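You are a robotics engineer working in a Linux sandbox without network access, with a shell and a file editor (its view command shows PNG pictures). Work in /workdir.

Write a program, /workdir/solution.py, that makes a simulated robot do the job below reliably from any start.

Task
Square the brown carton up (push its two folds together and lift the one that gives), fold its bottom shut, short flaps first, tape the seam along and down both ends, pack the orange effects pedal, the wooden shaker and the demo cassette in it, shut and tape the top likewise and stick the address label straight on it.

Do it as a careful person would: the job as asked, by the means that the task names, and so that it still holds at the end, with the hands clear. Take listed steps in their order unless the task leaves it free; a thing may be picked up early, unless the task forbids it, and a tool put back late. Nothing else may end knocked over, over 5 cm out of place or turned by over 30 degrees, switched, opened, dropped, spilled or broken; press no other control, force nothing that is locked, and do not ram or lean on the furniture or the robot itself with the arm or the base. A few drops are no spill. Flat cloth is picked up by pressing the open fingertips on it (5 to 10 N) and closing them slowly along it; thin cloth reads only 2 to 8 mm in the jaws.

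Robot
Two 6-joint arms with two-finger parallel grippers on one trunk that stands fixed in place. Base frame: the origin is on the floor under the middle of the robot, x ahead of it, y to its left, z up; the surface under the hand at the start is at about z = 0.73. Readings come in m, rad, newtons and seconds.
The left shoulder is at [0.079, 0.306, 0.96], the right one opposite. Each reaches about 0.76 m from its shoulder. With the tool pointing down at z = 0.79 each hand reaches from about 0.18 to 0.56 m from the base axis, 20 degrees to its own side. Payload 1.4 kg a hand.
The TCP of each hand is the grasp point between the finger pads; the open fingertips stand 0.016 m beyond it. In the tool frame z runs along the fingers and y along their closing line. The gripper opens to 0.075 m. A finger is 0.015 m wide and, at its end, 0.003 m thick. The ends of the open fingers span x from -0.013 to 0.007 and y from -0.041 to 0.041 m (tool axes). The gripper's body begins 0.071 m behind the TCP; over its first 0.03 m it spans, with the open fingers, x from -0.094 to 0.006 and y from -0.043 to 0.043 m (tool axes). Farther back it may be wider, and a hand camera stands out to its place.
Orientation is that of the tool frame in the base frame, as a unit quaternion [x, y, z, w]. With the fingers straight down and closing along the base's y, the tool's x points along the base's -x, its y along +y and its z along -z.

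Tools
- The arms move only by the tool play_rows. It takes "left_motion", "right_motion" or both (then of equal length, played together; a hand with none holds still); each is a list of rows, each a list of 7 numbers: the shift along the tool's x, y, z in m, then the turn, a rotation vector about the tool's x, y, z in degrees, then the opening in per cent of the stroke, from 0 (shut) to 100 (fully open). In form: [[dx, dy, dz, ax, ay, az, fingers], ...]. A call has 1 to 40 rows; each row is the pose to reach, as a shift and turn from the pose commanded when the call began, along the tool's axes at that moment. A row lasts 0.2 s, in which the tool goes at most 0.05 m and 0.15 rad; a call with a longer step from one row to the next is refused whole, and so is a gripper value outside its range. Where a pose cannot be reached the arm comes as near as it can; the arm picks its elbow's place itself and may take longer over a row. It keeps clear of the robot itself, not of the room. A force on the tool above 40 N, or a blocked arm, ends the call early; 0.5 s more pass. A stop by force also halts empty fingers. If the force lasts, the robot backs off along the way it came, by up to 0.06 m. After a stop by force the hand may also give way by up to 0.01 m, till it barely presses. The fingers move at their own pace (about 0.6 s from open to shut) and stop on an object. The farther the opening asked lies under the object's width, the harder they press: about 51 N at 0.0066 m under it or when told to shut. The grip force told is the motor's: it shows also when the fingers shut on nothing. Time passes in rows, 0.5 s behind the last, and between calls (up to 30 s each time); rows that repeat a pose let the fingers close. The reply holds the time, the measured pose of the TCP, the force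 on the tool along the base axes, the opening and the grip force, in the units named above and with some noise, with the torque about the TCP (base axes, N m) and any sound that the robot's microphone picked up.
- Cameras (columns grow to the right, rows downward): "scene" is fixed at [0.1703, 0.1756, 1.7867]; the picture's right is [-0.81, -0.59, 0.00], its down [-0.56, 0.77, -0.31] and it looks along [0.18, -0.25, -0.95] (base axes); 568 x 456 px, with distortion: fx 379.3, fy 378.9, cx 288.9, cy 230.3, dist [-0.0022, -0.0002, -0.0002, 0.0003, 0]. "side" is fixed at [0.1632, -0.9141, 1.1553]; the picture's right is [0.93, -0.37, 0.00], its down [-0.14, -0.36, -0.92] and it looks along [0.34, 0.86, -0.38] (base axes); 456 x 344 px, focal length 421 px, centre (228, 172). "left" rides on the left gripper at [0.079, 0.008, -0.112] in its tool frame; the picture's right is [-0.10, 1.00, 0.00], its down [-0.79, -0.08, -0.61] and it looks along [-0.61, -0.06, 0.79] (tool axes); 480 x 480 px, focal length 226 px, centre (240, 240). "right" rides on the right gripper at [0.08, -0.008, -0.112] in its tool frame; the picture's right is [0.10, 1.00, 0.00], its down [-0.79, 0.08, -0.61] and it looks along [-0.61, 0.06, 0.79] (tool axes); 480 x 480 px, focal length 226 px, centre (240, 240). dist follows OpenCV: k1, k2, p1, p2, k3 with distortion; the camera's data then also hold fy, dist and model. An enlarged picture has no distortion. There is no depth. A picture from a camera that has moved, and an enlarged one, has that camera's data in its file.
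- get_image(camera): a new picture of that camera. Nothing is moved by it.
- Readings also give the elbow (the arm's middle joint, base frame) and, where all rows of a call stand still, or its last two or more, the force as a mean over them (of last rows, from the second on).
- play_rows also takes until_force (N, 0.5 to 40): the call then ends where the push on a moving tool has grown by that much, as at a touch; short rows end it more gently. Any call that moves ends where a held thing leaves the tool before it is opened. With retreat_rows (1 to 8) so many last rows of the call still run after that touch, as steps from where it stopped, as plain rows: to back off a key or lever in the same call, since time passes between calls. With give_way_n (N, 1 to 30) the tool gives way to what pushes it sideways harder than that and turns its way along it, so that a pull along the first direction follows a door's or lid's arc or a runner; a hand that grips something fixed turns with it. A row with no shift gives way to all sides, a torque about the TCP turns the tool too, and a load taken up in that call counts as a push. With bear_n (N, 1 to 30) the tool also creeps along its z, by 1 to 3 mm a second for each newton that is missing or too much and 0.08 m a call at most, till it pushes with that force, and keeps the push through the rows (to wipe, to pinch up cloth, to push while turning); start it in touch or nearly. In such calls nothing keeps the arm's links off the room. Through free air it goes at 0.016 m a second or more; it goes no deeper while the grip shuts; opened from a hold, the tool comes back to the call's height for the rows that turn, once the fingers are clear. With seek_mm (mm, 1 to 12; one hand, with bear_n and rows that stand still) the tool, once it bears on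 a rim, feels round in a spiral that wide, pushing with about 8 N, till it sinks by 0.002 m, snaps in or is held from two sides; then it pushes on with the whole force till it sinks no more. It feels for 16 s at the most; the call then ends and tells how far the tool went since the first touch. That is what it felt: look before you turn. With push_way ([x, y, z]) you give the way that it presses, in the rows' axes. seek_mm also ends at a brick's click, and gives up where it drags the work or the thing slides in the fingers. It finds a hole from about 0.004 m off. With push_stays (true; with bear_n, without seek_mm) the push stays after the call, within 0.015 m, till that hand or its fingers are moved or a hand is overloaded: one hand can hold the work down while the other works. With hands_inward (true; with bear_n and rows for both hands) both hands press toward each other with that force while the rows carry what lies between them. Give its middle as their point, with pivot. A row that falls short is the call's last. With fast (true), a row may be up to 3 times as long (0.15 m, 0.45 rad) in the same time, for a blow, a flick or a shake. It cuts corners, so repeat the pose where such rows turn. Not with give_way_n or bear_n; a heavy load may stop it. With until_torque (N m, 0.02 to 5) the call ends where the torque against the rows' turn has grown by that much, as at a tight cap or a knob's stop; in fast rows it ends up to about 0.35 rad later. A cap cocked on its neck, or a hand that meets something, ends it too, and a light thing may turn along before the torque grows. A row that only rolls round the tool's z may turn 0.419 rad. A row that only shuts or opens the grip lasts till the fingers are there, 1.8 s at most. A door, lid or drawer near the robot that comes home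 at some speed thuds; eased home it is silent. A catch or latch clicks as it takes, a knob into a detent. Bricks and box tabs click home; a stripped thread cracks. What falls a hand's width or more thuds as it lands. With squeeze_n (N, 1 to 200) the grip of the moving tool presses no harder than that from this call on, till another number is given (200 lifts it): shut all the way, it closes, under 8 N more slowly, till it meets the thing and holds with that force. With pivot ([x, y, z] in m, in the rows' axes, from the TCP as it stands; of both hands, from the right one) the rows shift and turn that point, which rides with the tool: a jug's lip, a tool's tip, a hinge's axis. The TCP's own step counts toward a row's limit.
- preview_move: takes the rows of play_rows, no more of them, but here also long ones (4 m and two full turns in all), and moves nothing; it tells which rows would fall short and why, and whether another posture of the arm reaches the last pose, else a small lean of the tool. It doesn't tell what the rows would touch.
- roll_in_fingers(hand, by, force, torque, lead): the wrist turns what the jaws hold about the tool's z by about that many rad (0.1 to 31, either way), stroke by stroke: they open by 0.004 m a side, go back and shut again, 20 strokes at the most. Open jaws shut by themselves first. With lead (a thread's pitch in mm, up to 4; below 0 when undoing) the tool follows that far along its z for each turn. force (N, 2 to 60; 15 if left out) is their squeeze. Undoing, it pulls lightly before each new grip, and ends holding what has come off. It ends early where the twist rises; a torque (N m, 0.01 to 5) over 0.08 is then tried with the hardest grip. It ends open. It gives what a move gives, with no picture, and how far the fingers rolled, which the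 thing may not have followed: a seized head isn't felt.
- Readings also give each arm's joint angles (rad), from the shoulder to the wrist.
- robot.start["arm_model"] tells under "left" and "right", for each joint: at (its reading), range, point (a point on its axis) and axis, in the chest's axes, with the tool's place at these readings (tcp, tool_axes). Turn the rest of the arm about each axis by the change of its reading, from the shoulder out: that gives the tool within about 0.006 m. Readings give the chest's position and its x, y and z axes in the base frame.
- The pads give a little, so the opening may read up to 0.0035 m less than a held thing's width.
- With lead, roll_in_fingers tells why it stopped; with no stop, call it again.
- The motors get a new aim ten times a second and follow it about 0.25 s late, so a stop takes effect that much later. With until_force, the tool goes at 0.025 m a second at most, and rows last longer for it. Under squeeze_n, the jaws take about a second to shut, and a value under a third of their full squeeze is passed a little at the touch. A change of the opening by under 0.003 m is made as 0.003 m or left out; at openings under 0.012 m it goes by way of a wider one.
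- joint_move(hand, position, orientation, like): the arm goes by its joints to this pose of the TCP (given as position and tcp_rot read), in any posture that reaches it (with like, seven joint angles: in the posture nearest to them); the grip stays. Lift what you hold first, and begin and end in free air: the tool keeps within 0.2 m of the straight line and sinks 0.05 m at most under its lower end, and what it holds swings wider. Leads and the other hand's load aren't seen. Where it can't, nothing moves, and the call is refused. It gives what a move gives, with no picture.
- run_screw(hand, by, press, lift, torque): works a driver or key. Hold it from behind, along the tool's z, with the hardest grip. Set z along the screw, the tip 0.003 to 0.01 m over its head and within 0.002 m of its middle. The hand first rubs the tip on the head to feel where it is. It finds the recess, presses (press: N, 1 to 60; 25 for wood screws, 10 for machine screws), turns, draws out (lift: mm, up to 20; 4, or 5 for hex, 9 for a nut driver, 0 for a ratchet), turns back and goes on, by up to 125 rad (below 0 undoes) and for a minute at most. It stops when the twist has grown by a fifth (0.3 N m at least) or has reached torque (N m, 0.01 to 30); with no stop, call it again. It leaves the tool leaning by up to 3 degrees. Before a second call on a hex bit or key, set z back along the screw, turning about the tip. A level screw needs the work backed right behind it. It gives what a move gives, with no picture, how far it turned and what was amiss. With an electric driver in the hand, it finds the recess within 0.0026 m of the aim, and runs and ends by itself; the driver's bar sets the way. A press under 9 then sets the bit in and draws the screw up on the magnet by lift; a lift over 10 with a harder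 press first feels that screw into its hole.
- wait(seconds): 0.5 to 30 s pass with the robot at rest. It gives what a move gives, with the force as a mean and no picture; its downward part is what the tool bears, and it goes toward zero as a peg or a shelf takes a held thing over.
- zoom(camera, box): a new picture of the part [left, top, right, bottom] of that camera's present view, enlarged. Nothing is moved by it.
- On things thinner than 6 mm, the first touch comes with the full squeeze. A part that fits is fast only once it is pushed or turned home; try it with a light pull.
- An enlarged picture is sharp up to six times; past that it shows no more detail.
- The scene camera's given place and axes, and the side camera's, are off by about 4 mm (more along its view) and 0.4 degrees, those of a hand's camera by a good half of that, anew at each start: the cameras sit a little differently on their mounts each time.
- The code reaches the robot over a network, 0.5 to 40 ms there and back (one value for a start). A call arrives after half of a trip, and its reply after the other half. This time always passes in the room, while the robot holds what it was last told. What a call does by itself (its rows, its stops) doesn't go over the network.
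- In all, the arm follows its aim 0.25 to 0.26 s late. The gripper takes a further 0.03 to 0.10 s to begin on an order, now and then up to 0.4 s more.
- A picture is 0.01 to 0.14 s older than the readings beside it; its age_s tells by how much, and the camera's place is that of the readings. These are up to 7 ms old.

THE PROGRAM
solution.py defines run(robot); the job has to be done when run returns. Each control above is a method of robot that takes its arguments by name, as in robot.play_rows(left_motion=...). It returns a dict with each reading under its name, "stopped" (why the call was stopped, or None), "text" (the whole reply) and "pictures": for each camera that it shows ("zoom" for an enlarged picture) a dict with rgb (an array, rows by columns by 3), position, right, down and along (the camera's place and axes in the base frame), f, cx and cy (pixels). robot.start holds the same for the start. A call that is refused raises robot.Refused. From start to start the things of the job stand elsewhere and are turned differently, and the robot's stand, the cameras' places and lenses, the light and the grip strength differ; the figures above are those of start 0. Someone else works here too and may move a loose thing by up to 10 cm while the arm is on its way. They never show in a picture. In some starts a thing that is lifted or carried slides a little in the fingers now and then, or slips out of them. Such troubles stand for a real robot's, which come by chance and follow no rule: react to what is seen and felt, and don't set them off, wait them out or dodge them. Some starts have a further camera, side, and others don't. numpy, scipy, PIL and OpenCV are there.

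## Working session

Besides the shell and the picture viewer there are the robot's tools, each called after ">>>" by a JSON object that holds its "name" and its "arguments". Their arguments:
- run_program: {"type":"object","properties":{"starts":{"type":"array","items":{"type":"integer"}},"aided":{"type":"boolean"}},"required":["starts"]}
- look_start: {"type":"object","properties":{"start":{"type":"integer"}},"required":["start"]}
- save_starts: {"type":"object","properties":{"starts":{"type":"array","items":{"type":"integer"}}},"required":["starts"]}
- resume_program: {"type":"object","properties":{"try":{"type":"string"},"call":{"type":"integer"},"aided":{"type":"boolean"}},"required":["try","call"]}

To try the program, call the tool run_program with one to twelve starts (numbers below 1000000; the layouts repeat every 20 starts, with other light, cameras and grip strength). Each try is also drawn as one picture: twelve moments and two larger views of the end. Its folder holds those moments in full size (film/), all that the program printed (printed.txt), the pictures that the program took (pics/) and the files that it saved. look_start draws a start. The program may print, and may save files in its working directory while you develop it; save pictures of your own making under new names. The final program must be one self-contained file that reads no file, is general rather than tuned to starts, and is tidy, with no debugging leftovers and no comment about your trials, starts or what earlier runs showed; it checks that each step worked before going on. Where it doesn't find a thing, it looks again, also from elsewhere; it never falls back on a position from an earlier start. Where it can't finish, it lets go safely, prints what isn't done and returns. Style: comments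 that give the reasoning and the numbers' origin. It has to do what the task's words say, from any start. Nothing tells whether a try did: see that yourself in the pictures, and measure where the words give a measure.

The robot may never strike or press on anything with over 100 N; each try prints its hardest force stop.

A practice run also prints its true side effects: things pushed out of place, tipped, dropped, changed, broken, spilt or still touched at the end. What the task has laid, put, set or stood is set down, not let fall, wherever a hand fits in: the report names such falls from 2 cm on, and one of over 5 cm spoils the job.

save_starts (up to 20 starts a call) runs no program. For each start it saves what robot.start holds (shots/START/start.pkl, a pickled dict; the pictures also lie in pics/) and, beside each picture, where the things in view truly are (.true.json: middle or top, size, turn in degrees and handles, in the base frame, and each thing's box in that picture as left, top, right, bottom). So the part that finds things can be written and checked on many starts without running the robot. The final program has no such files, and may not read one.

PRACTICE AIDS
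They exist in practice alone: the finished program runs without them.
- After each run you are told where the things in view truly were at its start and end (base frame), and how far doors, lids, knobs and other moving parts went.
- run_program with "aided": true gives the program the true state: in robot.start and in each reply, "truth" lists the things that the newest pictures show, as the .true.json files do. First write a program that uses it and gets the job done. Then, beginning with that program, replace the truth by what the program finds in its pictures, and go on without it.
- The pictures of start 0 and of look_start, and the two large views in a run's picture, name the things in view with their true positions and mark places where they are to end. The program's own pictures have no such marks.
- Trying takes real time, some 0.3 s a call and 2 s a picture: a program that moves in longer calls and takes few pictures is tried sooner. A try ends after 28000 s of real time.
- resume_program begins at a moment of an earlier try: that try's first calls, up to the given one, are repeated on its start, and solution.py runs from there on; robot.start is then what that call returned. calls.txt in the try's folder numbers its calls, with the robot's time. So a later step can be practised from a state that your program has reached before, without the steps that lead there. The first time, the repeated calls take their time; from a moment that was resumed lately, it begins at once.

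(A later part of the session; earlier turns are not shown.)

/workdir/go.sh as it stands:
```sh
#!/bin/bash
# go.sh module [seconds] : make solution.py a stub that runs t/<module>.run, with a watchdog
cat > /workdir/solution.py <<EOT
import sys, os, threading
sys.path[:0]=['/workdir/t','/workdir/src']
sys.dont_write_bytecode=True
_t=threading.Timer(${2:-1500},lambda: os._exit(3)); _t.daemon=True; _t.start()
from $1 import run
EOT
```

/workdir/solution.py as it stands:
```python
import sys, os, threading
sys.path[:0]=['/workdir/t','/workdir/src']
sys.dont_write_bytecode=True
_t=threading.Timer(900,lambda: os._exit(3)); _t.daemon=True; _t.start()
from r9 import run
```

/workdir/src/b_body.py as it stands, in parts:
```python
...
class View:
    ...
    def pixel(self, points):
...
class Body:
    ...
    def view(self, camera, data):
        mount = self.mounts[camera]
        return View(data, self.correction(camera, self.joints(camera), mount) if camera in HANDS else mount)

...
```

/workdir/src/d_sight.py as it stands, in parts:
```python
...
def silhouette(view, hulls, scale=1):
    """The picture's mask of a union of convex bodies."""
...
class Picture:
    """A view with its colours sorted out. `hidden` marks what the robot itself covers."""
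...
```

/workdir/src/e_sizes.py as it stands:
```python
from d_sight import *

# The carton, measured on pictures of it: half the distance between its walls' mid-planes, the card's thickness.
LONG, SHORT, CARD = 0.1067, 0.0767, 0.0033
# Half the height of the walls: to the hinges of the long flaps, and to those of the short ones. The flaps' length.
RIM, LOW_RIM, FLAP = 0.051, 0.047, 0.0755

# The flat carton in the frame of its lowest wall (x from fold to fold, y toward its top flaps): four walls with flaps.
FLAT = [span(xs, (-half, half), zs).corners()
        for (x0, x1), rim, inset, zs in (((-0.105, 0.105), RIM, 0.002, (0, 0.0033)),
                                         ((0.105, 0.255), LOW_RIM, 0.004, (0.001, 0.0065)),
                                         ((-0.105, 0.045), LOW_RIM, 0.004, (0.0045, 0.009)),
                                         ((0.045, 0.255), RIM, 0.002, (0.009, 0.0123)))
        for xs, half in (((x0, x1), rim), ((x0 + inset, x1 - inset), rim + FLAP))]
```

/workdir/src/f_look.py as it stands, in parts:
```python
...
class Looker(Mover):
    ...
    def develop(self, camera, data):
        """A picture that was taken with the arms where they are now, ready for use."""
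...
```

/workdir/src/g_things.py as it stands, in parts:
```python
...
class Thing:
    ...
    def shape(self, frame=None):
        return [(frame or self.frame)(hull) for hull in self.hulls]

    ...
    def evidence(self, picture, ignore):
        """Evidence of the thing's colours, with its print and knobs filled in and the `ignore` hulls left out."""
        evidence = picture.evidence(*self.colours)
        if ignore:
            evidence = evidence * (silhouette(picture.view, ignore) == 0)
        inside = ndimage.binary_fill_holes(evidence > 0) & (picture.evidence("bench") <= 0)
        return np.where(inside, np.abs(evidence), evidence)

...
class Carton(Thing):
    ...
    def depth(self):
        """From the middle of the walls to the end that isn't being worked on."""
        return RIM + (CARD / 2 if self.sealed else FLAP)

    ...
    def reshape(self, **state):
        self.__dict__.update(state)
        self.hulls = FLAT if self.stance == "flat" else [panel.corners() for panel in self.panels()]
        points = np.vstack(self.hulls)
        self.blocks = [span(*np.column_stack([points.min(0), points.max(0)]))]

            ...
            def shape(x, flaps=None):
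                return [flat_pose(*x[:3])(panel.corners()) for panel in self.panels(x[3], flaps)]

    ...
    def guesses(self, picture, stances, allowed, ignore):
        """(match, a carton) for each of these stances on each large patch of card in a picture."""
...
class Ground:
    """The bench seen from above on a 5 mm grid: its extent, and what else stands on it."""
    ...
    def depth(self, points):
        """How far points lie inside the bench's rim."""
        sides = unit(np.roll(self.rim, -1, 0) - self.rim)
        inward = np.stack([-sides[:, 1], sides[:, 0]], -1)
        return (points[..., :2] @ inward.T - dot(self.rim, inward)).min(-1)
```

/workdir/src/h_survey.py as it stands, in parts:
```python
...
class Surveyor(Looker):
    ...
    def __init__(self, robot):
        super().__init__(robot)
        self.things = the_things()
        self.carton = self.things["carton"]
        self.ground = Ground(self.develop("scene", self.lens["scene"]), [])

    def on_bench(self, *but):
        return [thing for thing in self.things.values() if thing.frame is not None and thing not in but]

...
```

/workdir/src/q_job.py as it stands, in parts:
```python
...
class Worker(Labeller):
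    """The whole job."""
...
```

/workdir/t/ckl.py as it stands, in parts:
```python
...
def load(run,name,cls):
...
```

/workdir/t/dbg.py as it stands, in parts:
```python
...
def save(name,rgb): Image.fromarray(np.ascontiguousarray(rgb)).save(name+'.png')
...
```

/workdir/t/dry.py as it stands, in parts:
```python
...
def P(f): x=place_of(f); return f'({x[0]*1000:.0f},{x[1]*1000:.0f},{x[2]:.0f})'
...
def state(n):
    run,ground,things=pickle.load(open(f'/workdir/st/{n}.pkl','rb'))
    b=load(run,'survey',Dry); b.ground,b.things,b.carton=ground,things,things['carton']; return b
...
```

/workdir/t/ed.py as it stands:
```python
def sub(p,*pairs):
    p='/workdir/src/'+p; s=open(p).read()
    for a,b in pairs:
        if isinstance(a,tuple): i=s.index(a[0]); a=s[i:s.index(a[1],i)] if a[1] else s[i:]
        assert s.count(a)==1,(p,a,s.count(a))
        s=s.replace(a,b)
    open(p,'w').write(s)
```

View /workdir/v/a.png

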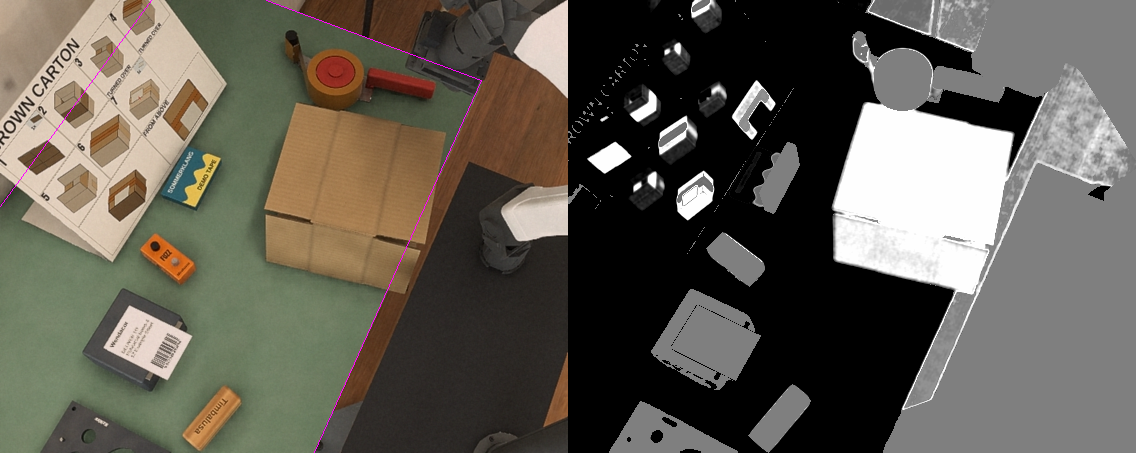

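```bash
cd /workdir; cat src/f_look.py; sed -n 1,220p src/a_base.py | grep -n "class View" -A48; cat t/ckl.py
```

```text
from e_sizes import *

EDGES = [(i, j) for i in range(8) for j in range(i) if np.abs(CUBE[i] - CUBE[j]).sum() == 2]


def sample(image, pixels):
    return ndimage.map_coordinates(image, pixels.T[::-1], order=1, mode="nearest")


def outline(view, boxes):
    """Points, 6 mm apart, on those edges of the boxes that make up their outline in this view."""
    points = np.vstack([np.linspace(box[i], box[j], int(np.linalg.norm(box[i] - box[j]) / 0.006) + 2)[1:-1]
                        for box in boxes for i, j in EDGES])
    pixels = view.pixel(points)
    seen = ((pixels > 3) & (pixels < view.size - 4)).all(1)
    inside = cv2.erode(silhouette(view, boxes, 2), np.ones((3, 3), np.uint8))
    column, row = (2 * pixels[seen] + 0.5).round().astype(int).T
    return points[seen][inside[row, column] == 0]


def border_map(picture):
    """The view, each pixel's signed distance from the border between card and bench, and where that means something."""
    card, bench = (ndimage.binary_opening(picture.evidence(name) > 0) for name in ("card", "bench"))
    distance = ndimage.distance_transform_edt(~card) - ndimage.distance_transform_edt(~bench)
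    known = ndimage.binary_erosion(ndimage.binary_closing(card | bench, iterations=2), iterations=3)
    return picture.view, cv2.GaussianBlur(distance, (0, 0), 0.8), known.astype(np.float32)


class Looker(Mover):
    """A body with eyes: takes pictures, gets out of their way and calibrates itself."""

    def __init__(self, robot):
        super().__init__(robot)
        self.lens = {camera: robot.start["pictures"][camera] for camera in self.mounts}
        self.first = {h: self.joints(h) for h in HANDS}
        self.tints = {}

    def expected(self, camera):
        """The view that a camera has just now (with an old picture in it)."""
        view = View(self.lens[camera], self.mounts[camera])
        if camera in HANDS:
            view.pose = self.pose(camera) * self.mounts[camera] * CAMERA[camera]
        return view

    def shoot(self, camera, points=None):
        """A camera's picture as it comes; with `points`, of the part that holds them, enlarged."""
        if points is None:
            return self.call("get_image", camera=camera)["pictures"][camera]
        view = self.expected(camera)
        pixels = np.clip(view.pixel(points), 20, view.size - 20)
        box = np.r_[pixels.min(0) - 20, pixels.max(0) + 20]
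        return self.call("zoom", camera=camera, box=box.tolist())["pictures"]["zoom"]

    def develop(self, camera, data):
        """A picture that was taken with the arms where they are now, ready for use."""
        view = self.view(camera, data)
        hulls = [block.corners() for block in self.trunk[:1]]
        for h in HANDS:
            parts = robot_hulls(self.arm[h], self.joints(h), self.width(h))
            hulls += parts[:3] if h == camera else parts
        ahead = [hull[(hull - view.pose.p) @ view.pose.R[:, 2] > 0.01] for hull in hulls]
        if camera not in self.tints:
            self.tints[camera] = bench_tint(view.rgb)
        return Picture(view, self.tints[camera], silhouette(view, [hull for hull in ahead if len(hull)]))

    def look(self, camera="scene", points=None):
        return self.develop(camera, self.shoot(camera, points))

    def sight_lines(self, points):
        """The scene camera's lines of sight to these points, as an obstacle."""
        eye = self.expected("scene").pose.p
        along = np.arange(0, 0.62, 0.03)[:, None, None]
        return Cloud("view", sized((points + along * unit(eye - points)).reshape(-1, 3), 0.01))

    def park(self, hand, obstacles, points=None):
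        """Draw a hand back beside its shoulder, where it hides the least of `points` from the scene camera."""
        arm, side = self.arm[hand], 1 if hand == "left" else -1
        poses = Pose.stack([by_tip(arm.base + r * heading(side * azimuth) + rise * UP,
                                   sin(lean) * heading(side * azimuth) - cos(lean) * UP, -heading(side * (azimuth + roll)))
                            for r, lean in ((0.17, 20), (0.22, 25), (0.27, 45), (0.33, 60)) for rise in (0.02, 0.07)
                            for azimuth in (0, 20, 40, 60, 80) for roll in (-45, 0, 45)])
        q = arm.solve(poses)[0]
        score = np.minimum(self.ease(hand, poses, list(obstacles) + [self.other(hand)]), 0.8)
        score -= 0.03 * np.linalg.norm(q - self.joints(hand), axis=1)
        if points is not None:
            score += 10 * np.minimum(clearance(arm_balls(arm, q, self.carried(hand)), [self.sight_lines(points)]), 0.02)
        self.travel(hand, poses[int(score.argmax())], obstacles)

    def clear_view(self, points, obstacles, hands=HANDS):
        """Park the hands that stand between the scene camera and these points."""
        for h in hands:
            if clearance(arm_balls(self.arm[h], self.joints(h), self.carried(h)), [self.sight_lines(points)]) < 0.01:
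                self.park(h, obstacles, points)

    def showing(self, hand, point, obstacles):
        """Poses that show a point to the hand's camera, and their ease."""
        axes = orientations(80)
        camera = Pose(R=axes) * CAMERA[hand]
        # The fingers cover the lower part of the picture, so the point goes a little above its middle.
        line = unit(camera.R[..., 2] - 0.3 * camera.R[..., 1])
        poses = Pose(np.vstack([point - far * line - camera.p for far in (0.25, 0.33)]), np.vstack([axes, axes]))
        poses = poses[np.tile(camera.R[:, 2, 2], 2) < -0.5]
        return poses, self.ease(hand, poses, list(obstacles) + [self.other(hand)], (), 0.0)

    def viewpoints(self, hand, point, obstacles, count):
        """Some of those poses, with the joints' angles as unlike as can be."""
        poses, ease = self.showing(hand, point, obstacles)
        poses = poses[ease >= min(0.6, np.sort(ease)[-count])]
        q = self.arm[hand].solve(poses)[0]
        chosen = [0]
        for _ in range(count):
            unlike = np.linalg.norm((q[:, None] - q[chosen]) * vec(2, 1, 1, 1, 1, 0.7), axis=-1).min(1)
            chosen.append(int(unlike.argmax()))
        return [poses[i] for i in sorted(chosen[1:], key=lambda i: q[i, 5])]

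    def calibrate(self, place, shots):
        """Find the errors of both arms and the three cameras from (camera, joints, *border_map) of the flat carton.

        The flat carton is a target of known size that lies on the bench, roughly at `place` (x, y, degrees).
        Returns its exact place and the share of its outline that then fits within 1.5 pixels.
        """
        # Likely errors: six joint zeros and the base's shift and turn for each arm, each camera's mount, the carton.
        arm_mean = np.r_[vec(0, 0.6, 0, 0, 0, 0) * DEG, 0, 0, 0, 0, -0.9 * DEG, 0]
        arm_spread = np.r_[vec(0.5, 0.4, 0.4, 2.2, 2, 3) * DEG, [0.012] * 3, [0.3 * DEG] * 3]
        mean = np.r_[arm_mean, arm_mean, np.zeros(18), place]
        spread = np.r_[arm_spread, arm_spread, np.tile([0.0025] * 3 + [0.25 * DEG] * 3, 2),
                       0.004, 0.004, 0.008, [0.4 * DEG] * 3, 0.03, 0.03, 3]
        angles = {h: np.array([self.first[h]] + [q for camera, q, *_ in shots if camera == h]) for h in HANDS}
        told = {h: self.read[h].chain(angles[h])[0] for h in HANDS}

        def apply(x):
            """Take these errors as true; returns the carton's frame and the tools' errors at the start."""
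            p = mean + spread * x
            self.mounts["scene"] = slight(p[36:42], np.array(self.lens["scene"]["position"]))
            corrections, off = {"scene": itertools.repeat(self.mounts["scene"])}, []
            for k, h in enumerate(HANDS):
                self.arm[h] = self.read[h].corrected(p[12 * k:12 * k + 12])
                self.mounts[h] = slight(p[24 + 6 * k:30 + 6 * k], CAMERA[h].p)
                true = self.arm[h].chain(angles[h])[0]
                moved = true * self.mounts[h] * told[h].inv()
                corrections[h] = iter([moved[i] for i in range(1, len(moved.p))])
                off.append(true.p[0] - told[h].p[0])
            for camera, _, view, *_ in shots:
                view.pose = next(corrections[camera]) * view.given
            return flat_pose(*p[42:]), np.concatenate(off)

        def misses(x):
            frame, off = apply(x)
            gaps = [sample(distance, view.pixel(frame(points))) for (*_, view, distance, _), points in zip(shots, outlines)]
            return np.concatenate(gaps), off

        def residuals(x):
            gaps, off = misses(x)
            # Far misses count little. Neighbouring points err alike, so about ten of them make one measurement.
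            # The robot's readings are true within 2 mm in the pose that it starts in.
            return np.r_[np.sign(gaps) * np.sqrt(np.log1p((gaps / scale) ** 2) / 3), x, off / 0.002]

        x = np.zeros(len(mean))
        for scale in (16, 8, 4, 2, 1, 1):
            frame = apply(x)[0]
            outlines = []
            for *_, view, _, known in shots:
                points = outline(view, [frame(box) for box in FLAT])
                outlines.append(frame.inv()(points[sample(known, view.pixel(points)) > 0.9]))
            x = optimize.least_squares(residuals, x, diff_step=None, max_nfev=8, ftol=1e-3).x
        return (mean + spread * x)[42:], float(np.mean(np.abs(misses(x)[0]) < 1.5))
from off import *
import builtins, types
builtins.save=builtins.keep=lambda *a:None; builtins.log=print; builtins.peek=lambda *a,**k:None; builtins.now=lambda b:''
def load(run,name,cls):
    d=sorted(glob.glob(f'/workdir/runs/{run}*'))[0]
    k=[l.split() for l in open(d+'/marks.txt') if l.split()[0]==name][-1][2]
    d,start,_,_=pickle.load(open(f'/workdir/ck/{k}.pkl','rb'))
    b=cls(types.SimpleNamespace(start=start)); b.__dict__.update(d)
    def play(rows,options):
        for h in rows[-1]: b.cmd[h],b.grip[h]=rows[-1][h]
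        setq(b,{h:b.arm[h].solve(b.cmd[h])[0] for h in HANDS})
        for h in HANDS: b.state[h+'_grip_width']=b.grip[h] if h not in b.held else 0.022
        m=min(b.arm[h].solve(Pose.stack([r[h][0] for r in rows]))[1].min() for h in rows[0])
        if m<0: print('   !! out of reach',list(rows[0]),round(m,2))
    b.play=play; b.wait=lambda *a:None; b.track=lambda *a:None; b.confirm=lambda *a:True; b.find=lambda *a:None
    return b
def pic(b,run,name,cam='scene'):
    import json; from PIL import Image
    d=sorted(glob.glob(f'/workdir/runs/{run}*'))[0]; j=json.load(open(f'{d}/pics/{name}.json')); j['rgb']=np.array(Image.open(f'{d}/pics/{name}.png').convert('RGB'))
    return b.develop(cam,j)
```

```bash
cd /workdir; grep -n "class View" -A42 src/*.py | cut -d- -f3- | head -60; cd t; cat > p17.py <<'E'
from dry import *
from PIL import Image
ims=[]
for n in range(20):
    s=pickle.load(open(f'/workdir/shots/{n}/start.pkl','rb'))
    b=Worker(types.SimpleNamespace(start=s))
    pic=b.develop('scene',b.lens['scene'])
    px=np.moveaxis(np.indices(pic.light.shape)[::-1],0,-1).astype(float)
    d=b.ground.depth(pic.view.hit(px.reshape(-1,2),BENCH)).reshape(pic.light.shape)
    e=pic.evidence('card')
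    fl=(d<-0.01)&(e>0.2); ca=(d>0.02)&(e>0.8)
    print(n,'floor share',round(fl.sum()/(d<-0.01).sum(),2),np.round(np.percentile(pic.light[fl],[10,50,90]),2) if fl.any() else '','card',np.round(np.percentile(pic.light[ca],[10,50,90]),2))
E
python3 p17.py
```

```text
src/b_body.py:8:class View:
    """A picture with its camera: maps between pixels and the base frame."""

    def __init__(self, data, correction=Pose()):
        self.rgb = np.ascontiguousarray(data["rgb"])
        self.size = vec(*self.rgb.shape[1::-1])
        self.given = Pose(data["position"], aim(data["along"], np.array(data["right"], float)))
        self.pose = correction * self.given
        self.f = vec(data["f"], data.get("fy", data["f"]))
        self.c = vec(data["cx"], data["cy"])
        self.dist = np.array(data.get("dist", np.zeros(5)), float)

    def pixel(self, points):
        d = (points - self.pose.p) @ self.pose.R
        xy = d[..., :2] / np.maximum(d[..., 2:], 1e-3)
        if self.dist.any():
            k1, k2, p1, p2, k3 = self.dist
            x, y = xy[..., 0], xy[..., 1]
            r2 = np.minimum(x * x + y * y, 1.5)
            radial = 1 + r2 * (k1 + r2 * (k2 + r2 * k3))
            xy = np.stack([x * radial + 2 * p1 * x * y + p2 * (r2 + 2 * x * x),
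                           y * radial + p1 * (r2 + 2 * y * y) + 2 * p2 * x * y], -1)
        return xy * self.f + self.c - 0.5

    def ray(self, pixels):
        xy = (np.asarray(pixels, float) + 0.5 - self.c) / self.f
        if self.dist.any():
            xy = cv2.undistortPoints(xy.reshape(-1, 1, 2), np.eye(3), self.dist).reshape(xy.shape)
        return np.concatenate([xy, np.ones_like(xy[..., :1])], -1) @ self.pose.R.T

    def hit(self, pixels, z):
        """Where the pixels' rays meet the level z."""
        d = self.ray(pixels)
        return self.pose.p + d * ((z - self.pose.p[2]) / d[..., 2:])


class Body:
    """The robot's controls in absolute, corrected poses. Keeps track of the commanded pose of each hand.

    `read` is each arm as its motors tell it, `arm` as it truly is; they are alike until the calibration.
    """

    def __init__(self, robot):
0 floor share 0.05 [-1.06 -0.54 -0.26] card [-0.39 -0.09  0.11]
1 floor share 0.09 [-0.73 -0.22  0.03] card [-0.49 -0.09  0.04]
2 floor share 0.05 [-0.83 -0.34 -0.02] card [-0.31 -0.08  0.1 ]
3 floor share 0.08 [-0.91 -0.38 -0.19] card [-0.47 -0.02  0.11]
4 floor share 0.02 [-1.24 -0.79 -0.21] card [-0.07  0.04  0.15]
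5 floor share 0.03 [-0.98 -0.3  -0.18] card [-0.26 -0.05  0.07]
6 floor share 0.03 [-1.07 -0.51 -0.17] card [-0.23 -0.02  0.08]
7 floor share 0.07 [-0.77 -0.36 -0.07] card [-0.22  0.01  0.16]
8 floor share 0.05 [-0.74  0.07  0.29] card [-0.13  0.03  0.13]
9 floor share 0.08 [-0.77 -0.43 -0.26] card [-0.26 -0.13  0.04]
10 floor share 0.09 [-0.77 -0.3  -0.14] card [-0.21 -0.04  0.46]
11 floor share 0.03 [-1.21 -0.67  0.55] card [-0.29  0.    0.12]
12 floor share 0.02 [-1.11 -0.62 -0.32] card [-0.32 -0.04  0.05]
13 floor share 0.01 [-1.31 -0.54  0.62] card [-0.28  0.    0.1 ]
14 floor share 0.03 [-0.22 -0.03  0.02] card [-0.25 -0.02  0.14]
15 floor share 0.07 [-0.65 -0.    0.07] card [-0.12  0.02  0.57]
16 floor share 0.04 [-0.26 -0.    0.29] card [-0.28 -0.1   0.11]
17 floor share 0.02 [-1.35 -0.9  -0.22] card [-0.21 -0.    0.11]
18 floor share 0.05 [-1.24 -0.95 -0.44] card [-0.39 -0.1   0.06]
19 floor share 0.13 [-0.38 -0.24 -0.08] card [-0.2  -0.03  0.12]
```

```bash
cd /workdir/t; python3 - <<'E'
from ed import sub
sub('h_survey.py',
('''    def on_bench(self, *but):''','''    def develop(self, camera, data):
        """The floor may have the colour of card; it is darker than a carton that stands out over the bench's edge."""
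        picture = super().develop(camera, data)
        if camera == "scene":
            beyond = silhouette(picture.view, [np.c_[self.ground.rim, [BENCH] * 4]]) == 0
            picture.trust[beyond & (picture.light < -0.15) & (picture.evidence("card", "wood") > 0)] = 0
        return picture

    def on_bench(self, *but):'''),
('Ground(self.develop("scene", self.lens["scene"]), [])','Ground(super().develop("scene", self.lens["scene"]), [])'))
E
cat > p17.py <<'E'
from dry import *
import glob
f=sorted(glob.glob('/workdir/runs/098_start9/trk*.pkl'))[-2]; print(f)
view,tint,hidden,ignore,c,truth=pickle.load(open(f,'rb'))
picture=pic=Picture(view,tint,hidden); self=state(9)
beyond = silhouette(picture.view, [np.c_[self.ground.rim, [BENCH] * 4]]) == 0
picture.trust[beyond & (picture.light < -0.15) & (picture.evidence("card", "wood") > 0)] = 0
import time; t=time.time()
from PIL import Image
ims=[]
for m,o in c.guesses(pic,('standing','lying'),lambda p:True,ignore):
    print(o.stance,round(m,2),P(o.frame),o.shear,time.time()-t)
    im=view.rgb.copy(); im[hidden>0]//=2
    for h in o.shape(): cv2.polylines(im,[cv2.convexHull((view.pixel(h)*16).round().astype(np.int32))],True,(255,0,255),1,cv2.LINE_AA,4)
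    ims.append(im)
Image.fromarray(np.hstack(ims)).save('/workdir/v/a.png')
E
python3 p17.py; grep -n "_dev\|develop" *.py | head
```

```text
/workdir/runs/098_start9/trk130.pkl
standing 0.65 (308,-279,-166) 85.0 0.25832080841064453
lying 1.0 (314,-302,-78) 82.87705867752916 0.5064225196838379
ckl.py:20:    return b.develop(cam,j)
dbg.py:46:_dev=Looker.develop
dbg.py:47:def _develop(self,camera,data):
dbg.py:48:    p=_dev(self,camera,data); self.last=p; return p
dbg.py:49:Looker.develop=_develop
offp.py:13:    b.ground=Ground(b.develop('scene',b.lens['scene']),[k.corners() for t in b.on_bench() for k in t.solid()])
s2.py:10:        setq(b,qs,0.0); pics.append((cam,qs.get(cam),b.develop(cam,pic)))
s3.py:6:  cam,qs,pic,truth=data[0]; setq(b,qs); p=b.develop(cam,pic); G=Ground(p,[])
s3.py:8:    z=b.develop('scene',data[k][2]); t=T[name]; e=t.evidence(z,[]); c=t.candidates(z,lambda p:True)
s4.py:6:    b=Looker(Fake(n)); T=the_things(); p=b.develop('scene',b.robot.start['pictures']['scene']); tt=things(n)
```

```bash
cd /workdir; ./go.sh r7 6000; pgrep -af python | head; df -h /workdir | tail -1; du -sh runs ck; cat /sys/fs/cgroup/memory.events 2>/dev/null
```

```text
/dev/vda        252G  6.5G   75G   8% /
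3.9G	runs
1022M	ck
```

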